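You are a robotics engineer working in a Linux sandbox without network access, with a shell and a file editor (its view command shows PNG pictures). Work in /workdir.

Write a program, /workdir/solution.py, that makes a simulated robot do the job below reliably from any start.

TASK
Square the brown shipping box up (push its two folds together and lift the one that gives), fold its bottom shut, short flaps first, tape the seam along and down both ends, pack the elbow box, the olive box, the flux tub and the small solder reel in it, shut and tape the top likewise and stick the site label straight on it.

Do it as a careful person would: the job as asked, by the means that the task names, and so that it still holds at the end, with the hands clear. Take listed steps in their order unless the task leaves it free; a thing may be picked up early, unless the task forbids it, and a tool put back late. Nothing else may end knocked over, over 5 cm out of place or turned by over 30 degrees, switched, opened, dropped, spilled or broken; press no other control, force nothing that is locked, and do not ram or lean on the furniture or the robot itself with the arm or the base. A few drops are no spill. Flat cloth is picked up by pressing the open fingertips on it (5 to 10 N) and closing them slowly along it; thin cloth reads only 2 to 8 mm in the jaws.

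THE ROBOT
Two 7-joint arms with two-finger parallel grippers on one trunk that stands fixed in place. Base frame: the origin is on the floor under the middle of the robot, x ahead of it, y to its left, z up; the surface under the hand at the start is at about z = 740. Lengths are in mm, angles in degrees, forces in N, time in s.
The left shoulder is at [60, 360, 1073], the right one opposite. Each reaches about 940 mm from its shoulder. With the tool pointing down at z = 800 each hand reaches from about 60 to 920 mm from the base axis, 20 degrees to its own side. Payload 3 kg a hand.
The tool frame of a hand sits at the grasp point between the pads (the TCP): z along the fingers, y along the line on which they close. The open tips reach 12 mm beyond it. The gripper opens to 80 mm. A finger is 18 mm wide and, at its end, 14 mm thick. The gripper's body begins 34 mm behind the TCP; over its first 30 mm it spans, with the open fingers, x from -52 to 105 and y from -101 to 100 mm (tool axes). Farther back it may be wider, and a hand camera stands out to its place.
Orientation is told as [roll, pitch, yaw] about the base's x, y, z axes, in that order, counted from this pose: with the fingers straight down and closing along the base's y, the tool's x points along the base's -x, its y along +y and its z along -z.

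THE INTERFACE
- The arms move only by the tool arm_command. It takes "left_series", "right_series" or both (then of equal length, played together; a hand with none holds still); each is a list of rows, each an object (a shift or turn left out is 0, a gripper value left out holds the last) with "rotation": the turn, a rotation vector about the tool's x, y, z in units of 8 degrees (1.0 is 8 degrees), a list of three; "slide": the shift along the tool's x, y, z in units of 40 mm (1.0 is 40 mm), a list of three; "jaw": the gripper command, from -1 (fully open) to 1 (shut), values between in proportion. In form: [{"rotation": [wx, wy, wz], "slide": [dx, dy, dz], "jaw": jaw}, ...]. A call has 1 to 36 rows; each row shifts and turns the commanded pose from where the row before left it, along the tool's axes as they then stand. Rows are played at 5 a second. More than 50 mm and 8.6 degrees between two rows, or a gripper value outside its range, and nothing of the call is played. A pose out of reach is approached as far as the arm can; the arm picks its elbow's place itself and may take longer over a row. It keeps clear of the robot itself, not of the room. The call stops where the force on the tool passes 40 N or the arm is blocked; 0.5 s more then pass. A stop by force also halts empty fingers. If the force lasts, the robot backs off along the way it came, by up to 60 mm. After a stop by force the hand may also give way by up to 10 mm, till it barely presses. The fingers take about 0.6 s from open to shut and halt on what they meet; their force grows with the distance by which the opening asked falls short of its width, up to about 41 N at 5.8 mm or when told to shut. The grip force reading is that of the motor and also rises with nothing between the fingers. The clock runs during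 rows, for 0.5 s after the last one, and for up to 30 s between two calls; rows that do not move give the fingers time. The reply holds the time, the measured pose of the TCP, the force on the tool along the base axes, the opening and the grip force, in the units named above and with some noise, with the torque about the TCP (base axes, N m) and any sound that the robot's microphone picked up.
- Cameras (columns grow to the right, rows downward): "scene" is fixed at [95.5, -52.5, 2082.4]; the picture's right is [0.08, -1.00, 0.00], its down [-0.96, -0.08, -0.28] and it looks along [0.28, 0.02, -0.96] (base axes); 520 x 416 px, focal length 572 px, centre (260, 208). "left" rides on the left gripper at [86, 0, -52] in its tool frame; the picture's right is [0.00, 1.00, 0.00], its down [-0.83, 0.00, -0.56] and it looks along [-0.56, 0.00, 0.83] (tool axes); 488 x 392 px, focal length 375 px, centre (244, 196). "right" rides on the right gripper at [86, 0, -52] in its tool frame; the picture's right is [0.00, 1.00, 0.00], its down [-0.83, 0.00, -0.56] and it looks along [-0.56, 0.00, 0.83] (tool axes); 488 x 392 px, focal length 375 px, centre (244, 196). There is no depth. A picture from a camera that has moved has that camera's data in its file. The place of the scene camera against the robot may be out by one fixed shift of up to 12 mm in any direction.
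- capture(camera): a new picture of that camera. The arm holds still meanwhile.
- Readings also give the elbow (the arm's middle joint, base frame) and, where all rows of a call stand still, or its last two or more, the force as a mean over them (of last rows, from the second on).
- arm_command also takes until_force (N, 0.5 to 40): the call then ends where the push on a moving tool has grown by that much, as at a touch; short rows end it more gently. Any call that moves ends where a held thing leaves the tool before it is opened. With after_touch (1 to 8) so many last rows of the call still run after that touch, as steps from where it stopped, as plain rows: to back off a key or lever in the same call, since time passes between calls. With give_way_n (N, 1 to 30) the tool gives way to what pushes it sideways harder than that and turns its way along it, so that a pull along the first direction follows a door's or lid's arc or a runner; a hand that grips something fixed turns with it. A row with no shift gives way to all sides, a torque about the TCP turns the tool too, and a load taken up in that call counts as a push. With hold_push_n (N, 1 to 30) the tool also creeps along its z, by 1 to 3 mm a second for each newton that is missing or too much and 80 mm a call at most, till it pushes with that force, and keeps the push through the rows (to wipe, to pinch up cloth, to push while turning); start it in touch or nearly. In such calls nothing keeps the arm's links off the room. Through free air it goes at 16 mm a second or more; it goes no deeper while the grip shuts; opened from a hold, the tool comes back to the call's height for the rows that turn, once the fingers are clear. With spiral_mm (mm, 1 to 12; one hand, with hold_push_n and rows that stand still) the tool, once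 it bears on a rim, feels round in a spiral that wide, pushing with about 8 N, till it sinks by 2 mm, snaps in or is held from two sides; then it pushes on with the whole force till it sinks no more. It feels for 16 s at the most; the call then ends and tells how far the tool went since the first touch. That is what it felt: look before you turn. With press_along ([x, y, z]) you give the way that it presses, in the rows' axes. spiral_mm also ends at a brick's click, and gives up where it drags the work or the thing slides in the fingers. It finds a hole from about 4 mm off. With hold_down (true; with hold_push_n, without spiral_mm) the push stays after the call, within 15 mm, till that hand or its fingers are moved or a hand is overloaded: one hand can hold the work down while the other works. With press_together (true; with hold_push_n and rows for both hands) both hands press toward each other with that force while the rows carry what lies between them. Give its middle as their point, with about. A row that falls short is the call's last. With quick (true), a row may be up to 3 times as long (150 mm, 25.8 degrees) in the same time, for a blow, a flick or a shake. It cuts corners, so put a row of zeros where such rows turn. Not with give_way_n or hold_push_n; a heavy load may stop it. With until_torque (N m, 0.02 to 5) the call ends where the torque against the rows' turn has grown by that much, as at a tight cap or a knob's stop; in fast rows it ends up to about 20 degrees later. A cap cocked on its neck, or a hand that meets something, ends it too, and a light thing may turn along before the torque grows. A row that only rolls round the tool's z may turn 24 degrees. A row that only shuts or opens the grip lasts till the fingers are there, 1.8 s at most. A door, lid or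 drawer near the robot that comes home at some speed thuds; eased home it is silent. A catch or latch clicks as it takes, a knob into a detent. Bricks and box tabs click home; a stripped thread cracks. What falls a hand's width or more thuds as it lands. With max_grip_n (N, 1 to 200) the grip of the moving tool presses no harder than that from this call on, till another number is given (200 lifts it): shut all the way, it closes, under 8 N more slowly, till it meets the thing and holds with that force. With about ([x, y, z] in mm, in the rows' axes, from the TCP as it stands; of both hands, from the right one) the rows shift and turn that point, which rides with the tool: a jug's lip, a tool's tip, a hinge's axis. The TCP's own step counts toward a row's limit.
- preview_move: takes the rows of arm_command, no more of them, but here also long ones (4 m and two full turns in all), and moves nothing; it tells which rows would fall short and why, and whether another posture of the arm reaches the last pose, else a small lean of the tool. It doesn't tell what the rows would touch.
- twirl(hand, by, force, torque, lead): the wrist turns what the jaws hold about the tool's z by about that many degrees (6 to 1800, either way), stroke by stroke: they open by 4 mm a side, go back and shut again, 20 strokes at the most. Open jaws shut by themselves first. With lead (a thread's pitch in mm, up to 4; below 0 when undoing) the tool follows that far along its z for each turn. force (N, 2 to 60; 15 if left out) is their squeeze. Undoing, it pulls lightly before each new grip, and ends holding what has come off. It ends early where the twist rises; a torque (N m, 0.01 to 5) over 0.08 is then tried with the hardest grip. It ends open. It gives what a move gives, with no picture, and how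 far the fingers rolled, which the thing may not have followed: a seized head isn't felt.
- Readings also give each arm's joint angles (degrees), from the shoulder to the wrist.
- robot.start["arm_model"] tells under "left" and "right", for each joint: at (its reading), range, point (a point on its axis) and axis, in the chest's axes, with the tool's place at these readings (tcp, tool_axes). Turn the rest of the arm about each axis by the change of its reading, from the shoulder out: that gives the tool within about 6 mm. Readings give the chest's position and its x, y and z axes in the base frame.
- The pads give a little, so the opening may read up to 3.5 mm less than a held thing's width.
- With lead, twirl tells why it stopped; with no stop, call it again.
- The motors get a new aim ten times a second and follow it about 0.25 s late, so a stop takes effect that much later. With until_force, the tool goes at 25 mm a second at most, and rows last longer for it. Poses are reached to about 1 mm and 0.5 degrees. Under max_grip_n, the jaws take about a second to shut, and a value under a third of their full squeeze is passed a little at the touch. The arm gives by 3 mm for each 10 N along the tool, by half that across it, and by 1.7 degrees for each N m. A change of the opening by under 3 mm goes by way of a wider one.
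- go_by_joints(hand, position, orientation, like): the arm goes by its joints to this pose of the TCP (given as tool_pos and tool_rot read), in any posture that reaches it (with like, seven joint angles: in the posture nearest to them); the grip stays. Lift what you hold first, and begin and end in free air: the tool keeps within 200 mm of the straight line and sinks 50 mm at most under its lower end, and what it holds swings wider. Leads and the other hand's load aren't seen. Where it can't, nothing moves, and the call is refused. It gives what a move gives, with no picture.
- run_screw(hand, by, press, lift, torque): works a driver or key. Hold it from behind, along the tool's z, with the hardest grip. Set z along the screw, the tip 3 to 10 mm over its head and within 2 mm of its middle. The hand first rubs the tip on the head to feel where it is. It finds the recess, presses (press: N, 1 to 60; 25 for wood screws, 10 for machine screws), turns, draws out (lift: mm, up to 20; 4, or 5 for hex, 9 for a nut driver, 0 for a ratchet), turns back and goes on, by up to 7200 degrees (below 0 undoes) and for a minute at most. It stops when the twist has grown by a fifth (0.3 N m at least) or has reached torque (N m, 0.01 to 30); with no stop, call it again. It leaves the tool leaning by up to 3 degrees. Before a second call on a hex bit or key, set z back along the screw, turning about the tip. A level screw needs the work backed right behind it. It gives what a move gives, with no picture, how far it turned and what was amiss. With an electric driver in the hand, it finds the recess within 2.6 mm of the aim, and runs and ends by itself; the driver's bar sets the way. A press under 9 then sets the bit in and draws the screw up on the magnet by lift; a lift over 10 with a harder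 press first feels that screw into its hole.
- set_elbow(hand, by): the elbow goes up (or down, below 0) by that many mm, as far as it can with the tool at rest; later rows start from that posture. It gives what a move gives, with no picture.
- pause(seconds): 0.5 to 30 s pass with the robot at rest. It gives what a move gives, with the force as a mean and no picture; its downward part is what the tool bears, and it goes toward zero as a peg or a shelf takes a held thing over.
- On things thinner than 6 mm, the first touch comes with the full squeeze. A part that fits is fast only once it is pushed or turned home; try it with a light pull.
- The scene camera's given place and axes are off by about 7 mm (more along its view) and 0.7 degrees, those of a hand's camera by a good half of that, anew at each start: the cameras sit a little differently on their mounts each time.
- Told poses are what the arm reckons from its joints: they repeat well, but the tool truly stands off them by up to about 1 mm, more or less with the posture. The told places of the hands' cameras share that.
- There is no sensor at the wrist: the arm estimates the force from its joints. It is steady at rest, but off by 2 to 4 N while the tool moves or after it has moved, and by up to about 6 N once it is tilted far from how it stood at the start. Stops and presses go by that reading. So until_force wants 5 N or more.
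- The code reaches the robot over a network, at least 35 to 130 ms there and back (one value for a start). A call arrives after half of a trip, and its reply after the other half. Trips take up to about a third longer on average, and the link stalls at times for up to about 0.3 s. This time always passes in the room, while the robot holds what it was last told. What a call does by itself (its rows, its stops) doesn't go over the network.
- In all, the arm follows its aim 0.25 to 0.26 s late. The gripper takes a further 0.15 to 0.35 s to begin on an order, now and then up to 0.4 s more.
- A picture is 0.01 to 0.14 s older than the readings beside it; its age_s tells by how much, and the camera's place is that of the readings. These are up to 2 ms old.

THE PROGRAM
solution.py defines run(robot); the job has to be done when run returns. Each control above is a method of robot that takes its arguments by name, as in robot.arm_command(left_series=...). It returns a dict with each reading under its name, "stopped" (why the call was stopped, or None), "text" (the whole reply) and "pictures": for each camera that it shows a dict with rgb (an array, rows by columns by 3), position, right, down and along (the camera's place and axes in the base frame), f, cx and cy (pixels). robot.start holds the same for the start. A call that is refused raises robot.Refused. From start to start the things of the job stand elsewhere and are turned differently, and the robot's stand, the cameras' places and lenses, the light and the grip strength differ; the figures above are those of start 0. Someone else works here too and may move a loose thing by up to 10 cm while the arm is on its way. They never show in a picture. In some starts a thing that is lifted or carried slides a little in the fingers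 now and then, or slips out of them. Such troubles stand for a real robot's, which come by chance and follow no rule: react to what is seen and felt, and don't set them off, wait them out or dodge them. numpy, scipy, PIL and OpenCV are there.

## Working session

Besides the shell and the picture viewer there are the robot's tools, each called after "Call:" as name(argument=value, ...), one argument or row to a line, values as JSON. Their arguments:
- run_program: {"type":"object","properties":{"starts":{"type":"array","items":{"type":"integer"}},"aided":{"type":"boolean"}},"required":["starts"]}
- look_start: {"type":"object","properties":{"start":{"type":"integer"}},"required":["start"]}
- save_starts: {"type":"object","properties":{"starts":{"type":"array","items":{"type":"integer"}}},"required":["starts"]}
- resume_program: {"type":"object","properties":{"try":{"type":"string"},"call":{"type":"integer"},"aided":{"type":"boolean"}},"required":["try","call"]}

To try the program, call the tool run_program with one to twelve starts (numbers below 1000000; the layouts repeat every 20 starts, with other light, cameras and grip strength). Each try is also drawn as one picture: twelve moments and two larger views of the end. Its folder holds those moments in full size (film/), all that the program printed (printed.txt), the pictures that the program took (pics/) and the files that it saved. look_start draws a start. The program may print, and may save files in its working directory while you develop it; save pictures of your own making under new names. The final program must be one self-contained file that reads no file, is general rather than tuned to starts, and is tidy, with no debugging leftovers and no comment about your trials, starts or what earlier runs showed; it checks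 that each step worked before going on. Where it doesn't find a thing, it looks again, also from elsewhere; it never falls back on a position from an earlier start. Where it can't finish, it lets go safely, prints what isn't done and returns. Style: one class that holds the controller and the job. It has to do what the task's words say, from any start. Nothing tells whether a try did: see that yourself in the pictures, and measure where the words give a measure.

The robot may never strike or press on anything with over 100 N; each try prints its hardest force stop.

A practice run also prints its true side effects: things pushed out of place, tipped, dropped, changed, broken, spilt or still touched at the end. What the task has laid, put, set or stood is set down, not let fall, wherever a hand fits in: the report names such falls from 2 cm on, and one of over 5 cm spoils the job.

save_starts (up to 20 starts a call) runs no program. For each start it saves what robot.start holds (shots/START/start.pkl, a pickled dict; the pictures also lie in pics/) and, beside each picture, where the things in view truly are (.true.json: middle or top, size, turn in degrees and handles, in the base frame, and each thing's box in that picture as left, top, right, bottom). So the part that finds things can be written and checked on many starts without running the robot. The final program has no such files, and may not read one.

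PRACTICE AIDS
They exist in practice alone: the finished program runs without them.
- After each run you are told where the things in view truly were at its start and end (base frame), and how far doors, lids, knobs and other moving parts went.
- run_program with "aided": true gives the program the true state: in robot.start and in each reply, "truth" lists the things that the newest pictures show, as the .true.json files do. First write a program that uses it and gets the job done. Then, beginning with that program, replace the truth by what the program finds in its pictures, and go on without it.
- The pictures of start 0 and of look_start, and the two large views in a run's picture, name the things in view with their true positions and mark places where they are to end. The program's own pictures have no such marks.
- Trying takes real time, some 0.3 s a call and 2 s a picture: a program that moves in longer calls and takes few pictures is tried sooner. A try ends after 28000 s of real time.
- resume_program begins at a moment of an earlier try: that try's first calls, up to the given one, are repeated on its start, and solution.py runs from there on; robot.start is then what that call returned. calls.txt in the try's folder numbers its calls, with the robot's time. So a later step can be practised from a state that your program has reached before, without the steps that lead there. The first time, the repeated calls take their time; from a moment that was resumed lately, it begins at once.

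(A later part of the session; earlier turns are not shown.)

```bash
cd /workdir && cat b.sh && wc -l dev/p*.py && cat dev/p1.py
```

```text
#!/bin/bash
# ./b.sh final | ./b.sh [LAST] [run_dir_prefix stage]   (V=1 for forces)
cd /workdir; cat dev/p[1-9].py > solution.py
[ "$1" = final ] && exit
S=None
if [ -n "$2" ]; then f=$(ls runs/$2*/state$3.pkl runs/$2*/*/state$3.pkl 2>/dev/null | head -1); S="'$(base64 -w0 $f)'"; python3 -c "import pickle;print('$f call',pickle.load(open('$f','rb'))[1])"; fi
{ echo "LAST=${1:-99}; VERBOSE=${V:-0}; STATE=$S"; cat dev/harness.py; [ -n "$X" ] && cat $X; } >> solution.py
python3 -m py_compile solution.py
  563 dev/p1.py
  183 dev/p2.py
  242 dev/p3.py
   72 dev/p4.py
   59 dev/p5.py
   31 dev/p9.py
 1150 total
"""Sets up a shipping box, packs it, tapes it shut and labels it.

Lengths are in mm and angles in degrees. A pose is a pair (position, axes). A place on the table is
[x, y, yaw]. At the box, v points across it away from the robot and u along its seam to the right.
"""
import math

import cv2
import numpy as np
from scipy.ndimage import map_coordinates
from scipy.optimize import minimize
from scipy.spatial.transform import Rotation

HANDS = ('left', 'right')
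UP = np.array([0.0, 0.0, 1.0])
FINGERS_DOWN = np.diag([-1.0, 1.0, -1.0])
SHOULDER = {'left': (60, 360), 'right': (60, -360)}
HOME = {'left': (450, 300, 1150), 'right': (450, -500, 1150)}
PLAIN_POSTURE = [0, -15, 0, 130, 0, 60, 0]
ELBOW_BACK = [92, 37, -27, 94, -32, 69, -60]
ELBOW_OUT = [60, -45, -55, 110, -20, 85, -160]
ELBOW_WIDE = [70, -55, -100, 135, -70, 55, -150]
CLAMPING = {'left': [-40, 45, 75, 135, 125, 35, -80], 'right': [-30, 10, 0, 145, 75, 90, -45]}
REACHING_AHEAD = [30, 10, 15, 120, -90, 40, -150]
CAMERA_IN_TOOL = (86, 0, -52)
# Where to look from, in turn: so far ahead of, to the left of and farther from where a thing is expected.
VIEWS = ((0, 0, 0), (0, 0, 120), (-60, 0, 0), (60, 0, 0), (0, 60, 0), (0, -60, 0),
         (-110, 0, 120), (110, 0, 120), (0, 150, 120), (0, -150, 120))
TABLE = 740.0
SAFE_HEIGHT = 1120.0

LONG, SHORT, WALL, FLAP, CARD = 240.0, 170.0, 101.0, 86.0, 3.5
HALF_U, HALF_V = LONG / 2 + CARD, SHORT / 2 + CARD
RIM_INVERTED, RIM_UPRIGHT = TABLE + FLAP + WALL, TABLE + CARD + WALL
TOP_INVERTED, TOP_UPRIGHT = RIM_INVERTED + 2, RIM_UPRIGHT + 1
SPREAD = -22.0
# For each quarter turn of the box: its bottom flaps, the spot (v, z) of the end walls that the fingers hold, the
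# angle by which the cameras first stand out towards the robot, the tools' first and last lean, and their opening.
TURNS = {1: ((0, 0), (-10, 52), 60, (28, 28), 50),
         2: ((90, 90), (-52, 15), 60, (28, 28), 50),
         3: ((90, 90), (-40, 60), 90, (10, 39), 36)}

# The gun as it lies: x towards its nose, z up, from the middle of its outline.
GUN_LEVEL = 769.0
GUN_GRIP = (-127.0, -17.5, 0.0)
GUN_CORE = (33.0, 9.0, 27.0)
GUN_ROLLER = (141.0, -50.0, 0.0)
GUN_REACH = GUN_ROLLER[0] - GUN_GRIP[0]
ROLLER_RADIUS = 12.6
ROLLER_ON_WALL = HALF_U + ROLLER_RADIUS
GUN_HANGING = np.array([[0.0, 0.0, 1.0], [0.0, -1.0, 0.0], [1.0, 0.0, 0.0]])
GUN_IN_LINE = 66.0
NEAREST_GRIP = 312.0
TAIL = 48.0
END_LEAN = -74.0

TRAY_FLOOR, TRAY_RIM = 744.0, 752.0
# name: length, width, height, colour of the top, place across the box, the item that it stands on
ITEMS = {
    'elbow box': (76, 48, 40, 'blue', 40, None),
    'olive box': (54, 40, 32, 'yellow', -32, None),
    'flux tub': (52, 52, 40, 'red', 33, 'elbow box'),
    'small solder reel': (52, 52, 30, 'green', -29, 'olive box'),
}
LABEL_LENGTH, LABEL_WIDTH, LABEL_LEVEL, LABEL_ACROSS = 114.0, 76.0, 815.0, -43.0


class Trouble(Exception):
    """A step did not go as it should."""


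def vec(*values):
    return np.array(values, float)


def sind(angle):
    return math.sin(math.radians(angle))


def cosd(angle):
    return math.cos(math.radians(angle))


def wrap(angle, period=360):
    return (angle + period / 2) % period - period / 2


def turned(axis, angle):
    return Rotation.from_rotvec(np.asarray(axis, float) * math.radians(angle)).as_matrix()


def tool_axes(along, camera_side):
    """The axes of a tool whose fingers point one way while its camera stands out to another."""
    z = along / np.linalg.norm(along)
    x = camera_side - (camera_side @ z) * z
    x = x / np.linalg.norm(x)
    return np.column_stack([x, np.cross(z, x), z])


def touching(point, axes, spot):
    """The pose that brings a spot of the tool to a point."""
    return point - axes @ vec(*spot), axes


def shifted(pose, shift):
    return pose[0] + shift, pose[1]


def box_frame(place, height):
    """The middle of a place at some height, with its directions u and v."""
    v = vec(cosd(place[2]), sind(place[2]), 0)
    return vec(place[0], place[1], height), np.cross(v, UP), v


def block(xs, ys, zs):
    return np.array([(x, y, z) for x in xs for y in ys for z in zs], float)


def drum(x, y, radius, zs):
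    return np.array([(x + radius * cosd(a), y + radius * sind(a), z) for a in range(0, 360, 15) for z in zs])


def carton(quarters, bottom, top):
    """The squared box on the table as a shape.

    It has been rolled away from the robot by so many quarter turns from upright; bottom and top
    are the angles by which its (short, long) flaps are folded in.
    """
    plates = []
    for reach, span, order, kind in ((HALF_U, HALF_V, [1, 0, 2], 0), (HALF_V, HALF_U, [0, 1, 2], 1)):
        for side in (1, -1):
            plates.append(block([side * reach], [-span, span], [-WALL / 2, WALL / 2])[:, order])
            for end, angle in ((-1, bottom[kind]), (1, top[kind])):
                hinge = WALL / 2 + CARD * sind(angle)
                edges = ((reach, hinge), (reach - FLAP * sind(angle), hinge + FLAP * cosd(angle)))
                plates.append(np.array([(side * a, b, end * z) for a, z in edges for b in (-span, span)])[:, order])
    plates = np.array(plates) @ turned((0, 1, 0), 90 * quarters).T
    return {'brown': list(plates + UP * (TABLE - plates[..., 2].min()))}


def item_top(name, level=TRAY_FLOOR):
    length, width, height, colour = ITEMS[name][:4]
    z = [level + height]
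    if length == width:
        return {colour: [drum(0, 0, width / 2, z)]}
    ends = [-length / 2, length / 2]
    return {colour: [block(ends, [1, width / 2], z)], 'white': [block(ends, [-width / 2, 1], z)]}


def label_sheet(level):
    return {'white': [block([-LABEL_LENGTH / 2, LABEL_LENGTH / 2], [-LABEL_WIDTH / 2, LABEL_WIDTH / 2], [level])]}


def outline(corners, place):
    return ((corners @ turned(UP, place[2]).T)[:, :2] + place[:2]).astype(np.float32)


def depth_in(corners, point):
    """How deep a point lies within an outline; below 0 outside."""
    return cv2.pointPolygonTest(cv2.convexHull(corners), (float(point[0]), float(point[1])), True)


def hand_underside(gap):
    return np.vstack([block([-31, 31], np.linspace(-101, 101, 9), [-34]), block([-52], [-17, 17], [-45, -62, -80]),
                      block([45, 65, 85, 105], [-20, 20], [-37]), block([-9, 9], [-gap / 2 - 14, gap / 2 + 14], [12])])


# A shape names, for each colour, the convex pieces that show it.
FLAT_BOX = {'brown': [block([-136, 136], [-205, 205], [TABLE + 8])]}
LABEL_ON_FEEDER = {**label_sheet(LABEL_LEVEL), 'dark': [block([62, 80], [-50, 50], [812])]
                   + [block([-15, 62], [side * 43, side * 54], [812]) for side in (1, -1)]}
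GUN_OUTLINE = np.vstack([drum(33, 9, 55, [0]), block([-153, -90], [-28, -7], [0]), drum(141, -50, 13, [0])[::3]])
LYING_GUN = {'red': [drum(33, 9, 38, [797]), block([-153, -24], [-28, -7], [754, 785])],
             'brown': [drum(33 + 47 * cosd(a), 9 + 47 * sind(a), 6, [794]) for a in range(0, 360, 20)]}


class Packer:
    def __init__(self, robot):
        self.robot = robot
        self.readings = {}
        self.note(robot.start)
        self.aim = {hand: self.pose(hand) for hand in HANDS}
        self.mount_error = {hand: np.zeros(3) for hand in HANDS}
        self.colour_cast = {hand: np.zeros(2) for hand in HANDS}
        self.view = None
        self.box = None
        self.gun = None
        self.gun_home = None
        self.elbow_room = None
        self.label = None
        self.items = {}
        self.lying_place = None
        self.work_place = None
        self.roller_in_tool = None
        self.gun_in_tool = None
        self.core_size = None

    # ---------------------------------------------------------------- moving

    def note(self, reply):
        self.readings.update(reply)
        return reply

    def pose(self, hand):
        turn = Rotation.from_euler('xyz', self.readings[hand + '_tool_rot'], degrees=True).as_matrix()
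        return vec(*self.readings[hand + '_tool_pos']), turn @ FINGERS_DOWN

    def force(self, hand):
        return vec(*self.readings[hand + '_ft_force'])

    def opening(self, hand):
        return self.readings[hand + '_finger_gap']

    def heard(self):
        return ' '.join(line for line in self.readings['text'].splitlines() if line.startswith('heard'))

    def pause(self, seconds):
        self.note(self.robot.pause(seconds=seconds))

    def grip(self, hand, gap, squeeze=200):
        rows = [{'jaw': 1 - gap / 40}] + [{}] * 3
        self.note(self.robot.arm_command(**{hand + '_series': rows}, max_grip_n=squeeze))

    def rows_through(self, ways, step, turn):
        """Rows that lead each hand from its commanded pose through its list of poses, in step."""
        rows = {hand: [] for hand in ways}
        at = {hand: self.aim[hand] for hand in ways}
        for k in range(max(map(len, ways.values()))):
            goals = {hand: way[min(k, len(way) - 1)] for hand, way in ways.items()}
            shifts = {hand: goals[hand][0] - at[hand][0] for hand in ways}
            turns = {hand: Rotation.from_matrix(at[hand][1].T @ goals[hand][1]).as_rotvec() for hand in ways}
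            count = math.ceil(max([0.5] + [np.linalg.norm(shifts[hand]) / step for hand in ways]
                                  + [math.degrees(np.linalg.norm(turns[hand])) / turn for hand in ways]))
            for hand in ways:
                for i in range(count):
                    axes = at[hand][1] @ Rotation.from_rotvec(turns[hand] * i / count).as_matrix()
                    rows[hand].append({'slide': (axes.T @ shifts[hand] / count / 40).tolist(),
                                       'rotation': (np.degrees(turns[hand]) / count / 8).tolist()})
            at = goals
        return rows

    def attempt(self, left=None, right=None, step=45, turn=8, gap=None, pressing=False, **options):
        """Moves through lists of poses and tells whether the hands got to the end.

        A hand that is pressing goes on from its commanded pose, a free one from its measured pose.
        """
        ways = {hand: way for hand, way in zip(HANDS, (left, right)) if way}
        if not pressing:
            self.aim.update({hand: self.pose(hand) for hand in ways})
        rows = self.rows_through(ways, step, turn)
        if gap is not None:
            for series in rows.values():
                series[0]['jaw'] = 1 - gap / 40
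        for first in range(0, max(map(len, rows.values())), 36):
            part = {hand + '_series': series[first:first + 36] for hand, series in rows.items()}
            reply = self.note(self.robot.arm_command(**part, **options))
            if reply['stopped'] or 'out of reach' in reply['text']:
                self.aim.update({hand: self.pose(hand) for hand in ways})
                return False
        self.aim.update({hand: way[-1] for hand, way in ways.items()})
        return True

    def move(self, *ways, **options):
        if not self.attempt(*ways, **options):
            raise Trouble(self.readings['stopped'] or 'a pose was out of reach')

    def move_both(self, pairs, **options):
        self.move([pair[0] for pair in pairs], [pair[1] for pair in pairs], **options)

    @staticmethod
    def tilt_and_yaw(axes, near):
        """Splits an orientation into a tilt and a yaw, which is counted within half a turn of a given one."""
        hinge = np.cross(-UP, axes[:, 2])
        size = np.linalg.norm(hinge)
        tilt = hinge / max(size, 1e-9) * math.atan2(size, -axes[2, 2])
        level = Rotation.from_rotvec(-tilt).as_matrix() @ axes @ FINGERS_DOWN
        return np.append(tilt, near + wrap(math.degrees(math.atan2(level[1, 0], level[0, 0])) - near))

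    def way_over(self, hand, goal, height):
        """Up to a height, across while the wrist turns the way that it can, and down to a pose."""
        sense = 1 if hand == 'left' else -1
        rolled = sense * (self.readings[hand + '_joint angles'][6] - 30)
        ends = [np.concatenate([position[:2], [max(position[2], height)], self.tilt_and_yaw(axes, near)])
                for (position, axes), near in ((self.pose(hand), rolled), (goal, -sense * 75))]
        return [(at[:3], Rotation.from_rotvec(at[3:6]).as_matrix() @ turned(UP, at[6]) @ FINGERS_DOWN)
                for at in np.linspace(*ends, 7)] + [goal]

    def travel(self, left=None, right=None, height=SAFE_HEIGHT, gap=None):
        goals = {hand: goal for hand, goal in zip(HANDS, (left, right)) if goal}
        if self.attempt(**{hand: self.way_over(hand, goal, height) for hand, goal in goals.items()}, gap=gap):
            return
        if self.readings['stopped']:
            raise Trouble(self.readings['stopped'])
        for hand, goal in goals.items():
            way = self.way_over(hand, goal, height)
            if self.attempt(**{hand: way}):
                continue
            self.swing(hand, way[-2])
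            self.move(**{hand: [goal]})

    def swing(self, hand, pose, **options):
        orientation = Rotation.from_matrix(pose[1] @ FINGERS_DOWN).as_euler('xyz', degrees=True)
        try:
            self.note(self.robot.go_by_joints(hand=hand, position=pose[0].tolist(),
                                              orientation=orientation.tolist(), **options))
        except self.robot.Refused as refusal:
            raise Trouble(f'the {hand} hand found no way: {refusal}') from refusal

    def reach(self, hand, pose, posture):
        """Takes a hand to a pose in free air, if it can with its arm in a certain posture."""
        try:
            self.swing(hand, pose, like=posture)
        except Trouble:
            self.travel(**{hand: pose})

    def unwind(self, hand):
        """Brings an arm whose shoulder or elbow has wound up back into its plain posture."""
        joints = self.readings[hand + '_joint angles']
        if max(abs(joints[0]), abs(joints[2]), 2 * abs(joints[4])) > 60:
            self.swing(hand, self.pose(hand), like=PLAIN_POSTURE)

    def go_home(self, *hands):
        self.travel(**{hand: (vec(*HOME[hand]), FINGERS_DOWN) for hand in hands or HANDS})
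        for hand in hands or HANDS:
            self.unwind(hand)

    # ---------------------------------------------------------------- seeing

    def calibrate(self, hand, pictures):
        """Reads a camera's colour cast off the table and its mounting error off the open fingertips."""
        rgb = cv2.GaussianBlur(pictures[-1]['rgb'], (0, 0), 1.2) + 4.0
        red, blue = np.log(rgb[..., 0] / rgb[..., 1]), np.log(rgb[..., 2] / rgb[..., 1])
        table = (red < 0.08) & (blue > -0.42) & (red + blue < -0.2) & (rgb[..., 1] > 60)
        if table.mean() > 0.05:
            self.colour_cast[hand] = vec(np.median(red[table]) + 0.13, np.median(blue[table]) + 0.18)
        bright = np.max([cv2.GaussianBlur(picture['rgb'], (0, 0), 0.8).max(2) for picture in pictures], 0)[270:]
        pads = []
        for corner in (bright[:, :160], bright[:, :-161:-1]):
            dark = (corner < np.median(corner[75:95, 55:75]) + 18).astype(np.uint8)
            parts = cv2.connectedComponents(cv2.morphologyEx(dark, cv2.MORPH_OPEN, np.ones((3, 3))))[1]
            rows, columns = np.nonzero(parts == np.median(parts[75:95, 55:75]))
            if not len(rows) or rows.min() == 0 or columns.max() > 135:
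                return
            pads.append((columns.max(), rows.min() + 270))
        (left_reach, left_top), (right_reach, right_top) = pads
        if abs(left_top - right_top) < 7:
            focal, middle_x, middle_y = (pictures[-1][key] for key in ('f', 'cx', 'cy'))
            depth = focal * 80 / (2 * middle_x - left_reach - right_reach - 1)
            self.mount_error[hand] = vec((right_reach - left_reach) / 2 * depth / focal,
                                         32.2 - ((left_top + right_top) / 2 - middle_y) * depth / focal,
                                         101.7 - depth)

    def capture(self, hand):
        return self.robot.capture(camera=hand)['pictures'][hand]

    def develop(self, hand, picture):
        """A picture with its camera's corrected place and, for each colour, how surely each pixel has it."""
        axes = np.column_stack([picture[key] for key in ('right', 'down', 'along')])
        rgb = cv2.GaussianBlur(picture['rgb'], (0, 0), 0.8).astype(np.float32) + 4
        red = np.log(rgb[..., 0] / rgb[..., 1]) - self.colour_cast[hand][0]
        blue = np.log(rgb[..., 2] / rgb[..., 1]) - self.colour_cast[hand][1]
        value = rgb.max(2) / np.percentile(rgb.max(2), 99.5)

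        def surely(*margins):
            return np.clip(np.min(margins, 0), -1, 1).astype(np.float32)

        plain = 4 - np.hypot(red, blue) / 0.07
        colours = {
            'brown': surely((red - 0.06) / 0.08, (-0.27 - blue) / 0.07, (0.85 - red) / 0.1),
            'table': surely((-0.02 - red) / 0.05, (-0.06 - blue) / 0.05, (red + 0.4) / 0.1),
            'red': surely((red - 0.25) / 0.15, (red + blue - 0.15) / 0.15, (blue + 0.4) / 0.1),
            'blue': surely((blue - red - 0.25) / 0.12, blue / 0.05, (value - 0.6) / 0.1),
            'yellow': surely((-0.2 - blue) / 0.1, (0.14 - red) / 0.06, (red + 0.11) / 0.04, (value - 0.7) / 0.1),
            'green': surely((-0.36 - red) / 0.12, (0.05 - blue) / 0.1),
            'dark': surely((0.55 - value) / 0.1, plain),
            'white': surely((value - 0.85) / 0.12, plain),
        }
        for name in ('blue', 'yellow', 'white'):
            colours[name] = cv2.morphologyEx(colours[name], cv2.MORPH_CLOSE, np.ones((7, 7)))
        colours['green'] = cv2.morphologyEx(colours['green'], cv2.MORPH_CLOSE, np.ones((35, 35)))
        return {'position': vec(*picture['position']) + axes @ self.mount_error[hand], 'axes': axes,
                'focal': picture['f'], 'middle': vec(picture['cx'], picture['cy']) - 0.5, 'colours': colours,
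                'warmth': red - blue}

    def look(self, hand):
        self.view = self.develop(hand, self.capture(hand))
        return self.view

    @staticmethod
    def viewpoint(hand, point, distance, slant=19):
        """The pose from which a hand's camera sees a point from the side of that arm's shoulder."""
        azimuth = math.degrees(math.atan2(point[1] - SHOULDER[hand][1], point[0] - SHOULDER[hand][0]))
        axes = turned(UP, azimuth) @ turned((0, 1, 0), 15) @ FINGERS_DOWN
        sight = turned(UP, azimuth) @ vec(sind(slant), 0, -cosd(slant))
        return touching(point - sight * distance, axes, CAMERA_IN_TOOL)

    @staticmethod
    def pixels(view, points):
        seen = (points - view['position']) @ view['axes']
        return view['middle'] + view['focal'] * seen[..., :2] / np.maximum(seen[..., 2:], 1)

    def sample(self, layer, points):
        """The values of a layer of the last picture at some points in space; 0 outside of the picture."""
        return map_coordinates(layer, self.pixels(self.view, points).T[::-1], order=1)

    @staticmethod
    def on_level(view, pixels, level):
        rays = np.column_stack([(pixels - view['middle']) / view['focal'], np.ones(len(pixels))]) @ view['axes'].T
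        return view['position'] + rays * ((level - view['position'][2]) / np.minimum(rays[:, 2:], -0.05))

    def overlap(self, view, shape, origin, axes):
        """The sum of a picture's agreement with a shape over the shape's pixels, and their number."""
        total = count = 0
        for colour, pieces in shape.items():
            mask = np.zeros(view['colours'][colour].shape, np.uint8)
            for piece in pieces:
                corners = np.clip(self.pixels(view, piece @ axes.T + origin), -4000, 4000)
                cv2.fillConvexPoly(mask, cv2.convexHull(np.round(corners * 16).astype(np.int32)), 1, shift=4)
            area = cv2.countNonZero(mask)
            total += cv2.mean(view['colours'][colour], mask)[0] * area
            count += area
        return total, count

    def agreement(self, view, shape, place):
        return self.overlap(view, shape, vec(place[0], place[1], 0), turned(UP, place[2]))

    @staticmethod
    def climb(gain, start, steps):
        for scale in (1.0, 0.4):
            simplex = np.vstack([start, start + np.diag(steps) * scale])
            start = minimize(lambda x: -gain(x), start, method='Nelder-Mead',
                             options={'initial_simplex': simplex, 'xatol': 0.1, 'fatol': 1e9, 'maxfev': 150}).x
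        return start

    def fit(self, view, shape, guess):
        """The place near a guess where a shape agrees best with a picture, and how well (1 at best)."""
        place = self.climb(lambda p: self.agreement(view, shape, p)[0], vec(*guess), (8, 8, 5))
        total, count = self.agreement(view, shape, place)
        return place, total / max(count, 200)

    def spot(self, view, shape, yaws, least=0.6):
        """Searches a whole picture for a shape, from the patches that have its first piece's colour and size."""
        colour, pieces = next(iter(shape.items()))
        single = colour != 'brown'
        corners = pieces[0] if single else np.vstack(pieces)
        size = cv2.contourArea(cv2.convexHull(corners[:, :2].astype(np.float32)))
        level, middle = corners[:, 2].max(), corners.mean(0)
        mask = cv2.morphologyEx((view['colours'][colour] > 0).astype(np.uint8), cv2.MORPH_OPEN, np.ones((3, 3)))
        best, quality = None, least
        for border in cv2.findContours(mask, cv2.RETR_EXTERNAL, cv2.CHAIN_APPROX_SIMPLE)[0]:
            patch = cv2.convexHull(self.on_level(view, border[:, 0], level)[:, :2].astype(np.float32))
            cut_off = border.min() == 0 or (border[:, 0] >= vec(*mask.shape[::-1]) - 1).any()
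            if (single and cut_off) or not 0.45 < cv2.contourArea(patch) / size < (1.9 if single else 4):
                continue
            centre = vec(*cv2.minAreaRect(patch)[0], 0)
            guesses = [np.append((centre - turned(UP, yaw) @ middle)[:2], yaw) for yaw in yaws]
            place, match = self.fit(view, shape, max(guesses, key=lambda p: self.agreement(view, shape, p)[0]))
            if match > quality:
                best, quality = place, match
        return best

    def find(self, name, hand, shape, guess, distance, yaws, slant=19):
        """Looks at where a thing is expected, and round about if it is not there, and returns its place."""
        target = vec(guess[0], guess[1], max(piece[:, 2].max() for pieces in shape.values() for piece in pieces))
        for _ in range(4):
            for ahead, aside, farther in VIEWS:
                pose = self.viewpoint(hand, target + vec(ahead, aside, 0), distance + farther, slant)
                try:
                    self.travel(**{hand: pose}, height=min(SAFE_HEIGHT, pose[0][2] + 80), gap=80)
                except Trouble:
                    if self.readings['stopped']:
                        raise
                place = self.spot(self.look(hand), shape, yaws)
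                if place is not None and math.dist(place[:2], target[:2]) > 0.12 * distance:
                    target[:2] = place[:2]
                    break
                if place is not None and not farther:
                    return place
            else:
                break
        raise Trouble(f'the {name} was not found')

    def still_there(self, hand, shape, place, yaws):
        """A last look before the fingers go down, since someone may have moved the thing."""
        seen = self.spot(self.look(hand), shape, yaws)
        if seen is not None:
            return math.dist(seen[:2], place[:2]) < 8
        total, count = self.agreement(self.view, shape, place)
        return total > -0.4 * count

    def find_box(self, *shapes):
        """Finds the box, which should have the first of some shapes, and tells which of them fits it best."""
        place = self.find('box', 'right', shapes[0], self.box, 370, range(-30, 31, 10))
        places = [self.fit(self.view, shape, place)[0] for shape in shapes]
        best = int(np.argmax([self.agreement(self.view, *pair)[0] for pair in zip(shapes, places)]))
        self.box = places[best]
        return best

    def expect_box(self, *shapes):
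        if self.find_box(*shapes):
            raise Trouble('the box does not look as it should')

    def find_gun(self):
        self.gun = self.find('tape gun', 'right', LYING_GUN, self.gun, 420, range(-60, 61, 8))
        self.gun[2] = wrap(self.gun[2])

    def find_item(self, name):
        self.items[name] = self.find(name, 'left', item_top(name), self.items[name], 280, range(0, 360, 15), 6)
        return self.items[name]

    def survey(self):
        """Looks the table over, and chooses where to lay the squared box and where to work on it."""
        axes = turned((0, 1, 0), 15) @ FINGERS_DOWN
        sought = {'box': (FLAT_BOX, range(-40, 41, 10)), 'tape gun': (LYING_GUN, range(-60, 61, 8)),
                  'label': (LABEL_ON_FEEDER, range(-40, 41, 10))}
        sought.update({name: (item_top(name), range(0, 360, 15)) for name in ITEMS})
        rounds = (((330, 150), (330, -470)), ((440, 260), (380, -230)), ((470, 40), (480, -480)),
                  ((330, 330), (520, -230)), ((380, 40), (400, -650)))
        pictures = {hand: [self.robot.start['pictures'][hand]] for hand in HANDS}
        found, edges = {}, []
        for number, cameras in enumerate(rounds):
            self.travel(*(touching(vec(x, y, 1270), axes, CAMERA_IN_TOOL) for x, y in cameras), gap=80)
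            for hand in HANDS:
                pictures[hand].append(self.capture(hand))
                self.calibrate(hand, pictures[hand])
                view = self.develop(hand, pictures[hand][-1])
                if number == 0:
                    rows = np.nonzero((view['colours']['table'][:, 120:-120] > 0).mean(1) > 0.3)[0]
                    edges += [self.on_level(view, np.array([[view['middle'][0], row]]), TABLE)[0, 0] for row in rows[:1]]
                for name, (shape, yaws) in sought.items():
                    if name not in found and (hand == 'right') == (name in ('box', 'tape gun')):
                        place = self.spot(view, shape, yaws)
                        if place is not None:
                            found[name] = place
            if number and len(found) > 3 and all(name in found or name in ITEMS for name in sought):
                break
        else:
            raise Trouble('not found: ' + ', '.join(name for name in sought if name not in found))
        self.box, self.gun, self.label = found['box'], found['tape gun'], found['label']
        among_items = np.mean([found[name] for name in ITEMS if name in found], 0)
        self.items = {name: found.get(name, among_items) for name in ITEMS}
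        for name in ITEMS:
            if name not in found:
                self.find_item(name)
        x = max([490.0] + [edge + 115 for edge in edges])
        beside = [place[1] - 65 for place in self.items.values()]
        beside += [corner[1] for corner in self.feeder_outline() if corner[0] < x + 180]
        y = float(np.clip(min(beside) - HALF_U - 35, -200, -160))
        self.work_place = vec(x, y, 0)

    def feeder_outline(self):
        return outline(block(np.linspace(-57, 86, 6), [-60, 60], [0]), self.label)

    def obstacles(self, but=None):
        """The things to the left of the box, each as an outline with the height of its top."""
        things = [(outline(np.vstack(sum(item_top(name).values(), [])), place), TRAY_FLOOR + ITEMS[name][2])
                  for name, place in self.items.items() if name != but]
        return things + [(self.feeder_outline(), LABEL_LEVEL)]

    @staticmethod
    def clearance(pose, gap, obstacles):
        points = hand_underside(gap) @ pose[1].T + pose[0]
        return min(max(point[2] - top, -depth_in(corners, point)) for corners, top in obstacles for point in points)
```

```bash
cd /workdir && cat dev/p2.py
```

```text
    # ---------------------------------------------------------------- squaring and turning the box

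    @staticmethod
    def on_folds(place, opened, lift, squeeze, leans, slope=None):
        """Both hands at the two folds of the tube.

        Its wall creases are opened by an angle, its lower crease is lifted off the table, and its lower
        long wall has a slope (by default the one that keeps the folds level).
        """
        middle, u, _ = box_frame(place, TABLE + 4 + lift)
        if slope is None:
            slope = math.degrees(math.atan2(SHORT * sind(opened), LONG + SHORT * cosd(opened)))
        left = LONG * (-u * cosd(slope) + UP * sind(slope))
        right = SHORT * (u * cosd(opened - slope) + UP * sind(opened - slope))
        crease = middle - u * ((left + right) @ u) / 2
        inward = squeeze - 3 * sind(min(opened, 90))
        deep = np.interp(opened, (10, 30, 60, 120), (4, 3, 3, -6))
        return (touching(crease + left + u * inward, tool_axes(u * sind(leans[0]) - UP * cosd(leans[0]), -u),
                         (-9, 0, 10)),
                touching(crease + right - u * inward, tool_axes(-u * sind(leans[1]) - UP * cosd(leans[1]), u),
                         (-9, 0, deep)))

    def find_flat_box(self):
        self.box = self.find('box', 'right', FLAT_BOX, self.box, 480, range(-40, 41, 10))
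        return self.box

    def make_room(self):
        """Moves the gun and slides the flat box aside, as far as that is needed for the hands to fit beside it."""
        self.go_home('left')
        self.find_flat_box()
        tray = np.append(np.mean(list(self.items.values()), 0)[:2], self.items['olive box'][2])
        obstacles = self.obstacles() + [(outline(block([-108, 108], [-108, 108], [0]), tray), TRAY_RIM)]
        way = box_frame((0, 0, min(self.box[2], 0)), 0)[1]
        for shift in range(0, 61, 10):
            goal = self.box + way * shift
            if self.clearance(self.on_folds(goal, 2, 0, -5, (0, -8), 0)[0], 50, obstacles) > 3:
                break
        self.lying_place = vec(self.work_place[0], np.clip(goal[1], -240, -130), 0)
        self.elbow_room = np.vstack([outline(block([-136, 136], [-212, 0], [0]), goal),
                                     outline(block([-105, 105], [-255], [0]), goal),
                                     outline(block([-110, 110], [-260], [0]), self.lying_place)])
        self.ready_gun()
        if shift:
            above = vec(self.box[0], self.box[1], TABLE + 40), turned(UP, self.box[2] + 90) @ FINGERS_DOWN
            self.travel(right=above, gap=50)
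            self.attempt(right=[shifted(above, -UP * 30)], step=3, until_force=6)
            pressed = shifted(self.pose('right'), -UP * 2)
            self.move(right=[pressed, shifted(pressed, way * (shift + 3))], step=4)
            self.move(right=[shifted(self.aim['right'], UP * 40)], step=10, pressing=True)

    def square_up(self):
        """Squeezes the flat box open between its folds, overbends its creases and lays it down square."""
        flat = self.find_flat_box()

        def held_flat(lift, squeeze):
            return self.on_folds(flat, 2, lift, squeeze, (0, -8), None if lift else 0)

        def opening(angle):
            place = flat + (self.lying_place - flat) * np.clip((angle - 25) / 55, 0, 1)
            leans = (max(np.interp(angle, (20, 80), (0, 22)), 1.05 * angle - 95),
                     np.interp(angle, (20, 60, 100), (-8, 8, 0)))
            return self.on_folds(place, angle, np.interp(angle, (10, 45, 80, 100), (45, 25, 20, 2)),
                                 np.interp(angle, (60, 100), (4, 1)), leans)

        beside = held_flat(0, -6)
        self.travel(*(shifted(pose, UP * 110) for pose in beside), gap=50)
        self.move_both([[shifted(pose, UP * 50) for pose in beside]], step=25)
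        if not self.attempt(*([pose] for pose in beside), step=4, until_force=10):
            if self.pose('left')[0][2] > beside[0][0][2] + 2.5:
                raise Trouble('the fingers did not get down beside the box')
        self.move_both([held_flat(0, 1.5)], step=4, pressing=True)
        self.move_both([held_flat(45, 1.5), held_flat(45, 3), held_flat(45, 4)], step=10, pressing=True)
        self.move_both([opening(angle) for angle in np.arange(4, 131, 3)], pressing=True)
        self.pause(8)
        laying = ((130, 44, 41, 0), (115, 40, 40, 0), (100, 34, 40, -5), (90, 26, 38, -10), (87, 16, 36, -10),
                  (86, 9, 34, -10), (85, 4, 28, -10))
        self.move_both([self.on_folds(self.lying_place, angle, 1, 2, leans, slope)
                        for angle, slope, *leans in laying], step=10, pressing=True)
        apart = vec(0, 15, 6)
        self.move([shifted(self.aim['left'], apart), shifted(self.aim['left'], vec(0, 20, 200))],
                  [shifted(self.aim['right'], vec(0, -30, 6)), shifted(self.aim['right'], vec(0, -40, 60))],
                  step=15, pressing=True)
        self.box = self.lying_place
        self.go_home('left')
        self.find_box(carton(1, (0, 0), (0, 0)))

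    @staticmethod
    def on_end_walls(quarters, place, angle, lift, half):
        """Both hands at the end walls of the box, which is rolled on by an angle from so many quarter turns."""
        bottom, spot, first, leans, _ = TURNS[quarters]
        corners = np.vstack(carton(quarters, bottom, (0, 0))['brown'])
        corners -= UP * corners[:4, 2].mean()
        roll = turned((0, 1, 0), angle)
        middle, u, v = box_frame(place, TABLE + lift - (corners @ roll.T)[:, 2].min())
        across, _, high = roll @ vec(spot[0], 0, spot[1])
        camera_side = UP * cosd(first - angle) - v * sind(first - angle)
        lean = np.interp(angle, (0, 90), leans)
        return [touching(middle + v * across + UP * high - side * u * half,
                         tool_axes(side * u * cosd(lean) - camera_side * sind(lean), camera_side), (9, 0, 12))
                for side in (1, -1)]

    def quarter_turn(self, quarters, goal):
        """Clamps the box by its end walls and rolls it a quarter turn away from the robot onto a new place."""
        start, (bottom, *_, gap) = self.box, TURNS[quarters]

        def clamp(angle, lift, half):
            place = start + (goal - start) * np.clip((angle - 15) / 65, 0, 1)
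            return self.on_end_walls(quarters, place, angle, lift, half)

        tight = HALF_U - 9
        for hand, pose in zip(HANDS, clamp(0, 220, 170)):
            self.reach(hand, pose, CLAMPING[hand])
        self.move_both([clamp(0, 100, 150), clamp(0, 0, 150)], step=30, gap=gap)
        self.move_both([clamp(0, 0, HALF_U + 5)], step=10)
        self.move_both([clamp(0, 0, tight)], step=3, pressing=True)
        self.move_both([clamp(0, 20, tight)] + [clamp(angle, 20, tight) for angle in range(5, 91, 5)],
                       step=20, pressing=True)
        self.move_both([clamp(90, -1, tight)], step=5, pressing=True)
        self.pause(2)
        self.move_both([clamp(90, -1, HALF_U + 4)], step=3, pressing=True)
        self.move_both([clamp(90, 0, 140), clamp(90, 130, 160)], step=25)
        self.box = goal
        self.go_home()
        self.expect_box(carton(quarters + 1, bottom, (0, 0)), carton(quarters, bottom, (0, 0)))

    def turn_bottom_up(self):
        self.quarter_turn(1, self.work_place)

    def turn_on_its_side(self):
        self.find_box(carton(2, (90, 90), (0, 0)))
        self.quarter_turn(2, self.lying_place)

    def turn_upright(self):
        self.quarter_turn(3, self.work_place)

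    # ---------------------------------------------------------------- flaps

    def on_short_flaps(self, rim, angle, lift=0):
        """Both open hands with their inner fingers on the short flaps, their cameras clear of the long ones."""
        middle, u, v = box_frame(self.box, rim - 4)
        radius = np.interp(angle, (0, 15, 90, 105), (75, 72, 36, 34))
        inward = radius * sind(angle) - CARD * cosd(angle) - np.interp(angle, (80, 100), (7, -7))
        height = radius * cosd(angle) + CARD * sind(angle) + lift
        return [touching(middle - side * u * (LONG / 2 - inward) + UP * height,
                         tool_axes(-UP, -v * cosd(12) - side * u * sind(12)), (0, -side * 47, 12)) for side in (1, -1)]

    def on_long_flaps(self, rim, angle, lift=0, inside=False):
        """Both shut hands on the long flaps, the left one on the near flap."""
        middle, u, v = box_frame(self.box, rim)
        radius = np.interp(angle, (0, 90), (72, 60))
        inward = radius * sind(angle) + (12 if inside else -12 - CARD * cosd(angle))
        height = radius * cosd(angle) + (0 if inside else CARD * sind(angle)) + lift
        return [touching(middle - side * (v * (SHORT / 2 - inward) + u * (45 + lift / 2)) + UP * height,
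                         tool_axes(side * u * sind(20) - UP * cosd(20), -side * u), (9, 0, 12)) for side in (1, -1)]

    def fold_flaps(self, rim, long_flaps_at):
        """Overbends the short flaps so that they stay down, then folds the long ones over them."""
        for overbend in (156, 162, 166):
            self.travel(*self.on_short_flaps(rim, -15, 50), gap=80)
            self.move_both([self.on_short_flaps(rim, -15)], step=25)
            self.move_both([self.on_short_flaps(rim, angle) for angle in [*range(0, 150, 15), overbend]],
                           step=15, pressing=True)
            self.pause(10)
            self.move_both([self.on_short_flaps(rim, 125), self.on_short_flaps(rim, 90, 10),
                            self.on_short_flaps(rim, 90, 130)], step=25, pressing=True)
            first = long_flaps_at - 14
            self.travel(*self.on_long_flaps(rim, first, 50), gap=0)
            self.move_both([self.on_long_flaps(rim, angle) for angle in np.arange(first, 1, 7)], step=20)
            if self.attempt(*zip(*(self.on_long_flaps(rim, angle) for angle in (10, 20, 30, 40))),
                            pressing=True, until_force=15):
                break
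            self.move_both([self.on_long_flaps(rim, first), self.on_long_flaps(rim, first, 60)], step=20)
        else:
            raise Trouble('the long flaps catch on the short ones')
        self.move_both([self.on_long_flaps(rim, angle) for angle in (50, 60, 75, 88, 93)], step=15, pressing=True)
        self.pause(10)
        self.move_both([self.on_long_flaps(rim, 60), self.on_long_flaps(rim, 30), self.on_long_flaps(rim, 20, 60)],
                       step=20, pressing=True)
        self.go_home()

    def fold_bottom(self):
        self.fold_flaps(RIM_INVERTED, 0)
        self.expect_box(carton(2, (88, 52), (0, 0)), carton(2, (88, 0), (0, 0)), carton(2, (0, 0), (0, 0)))
```

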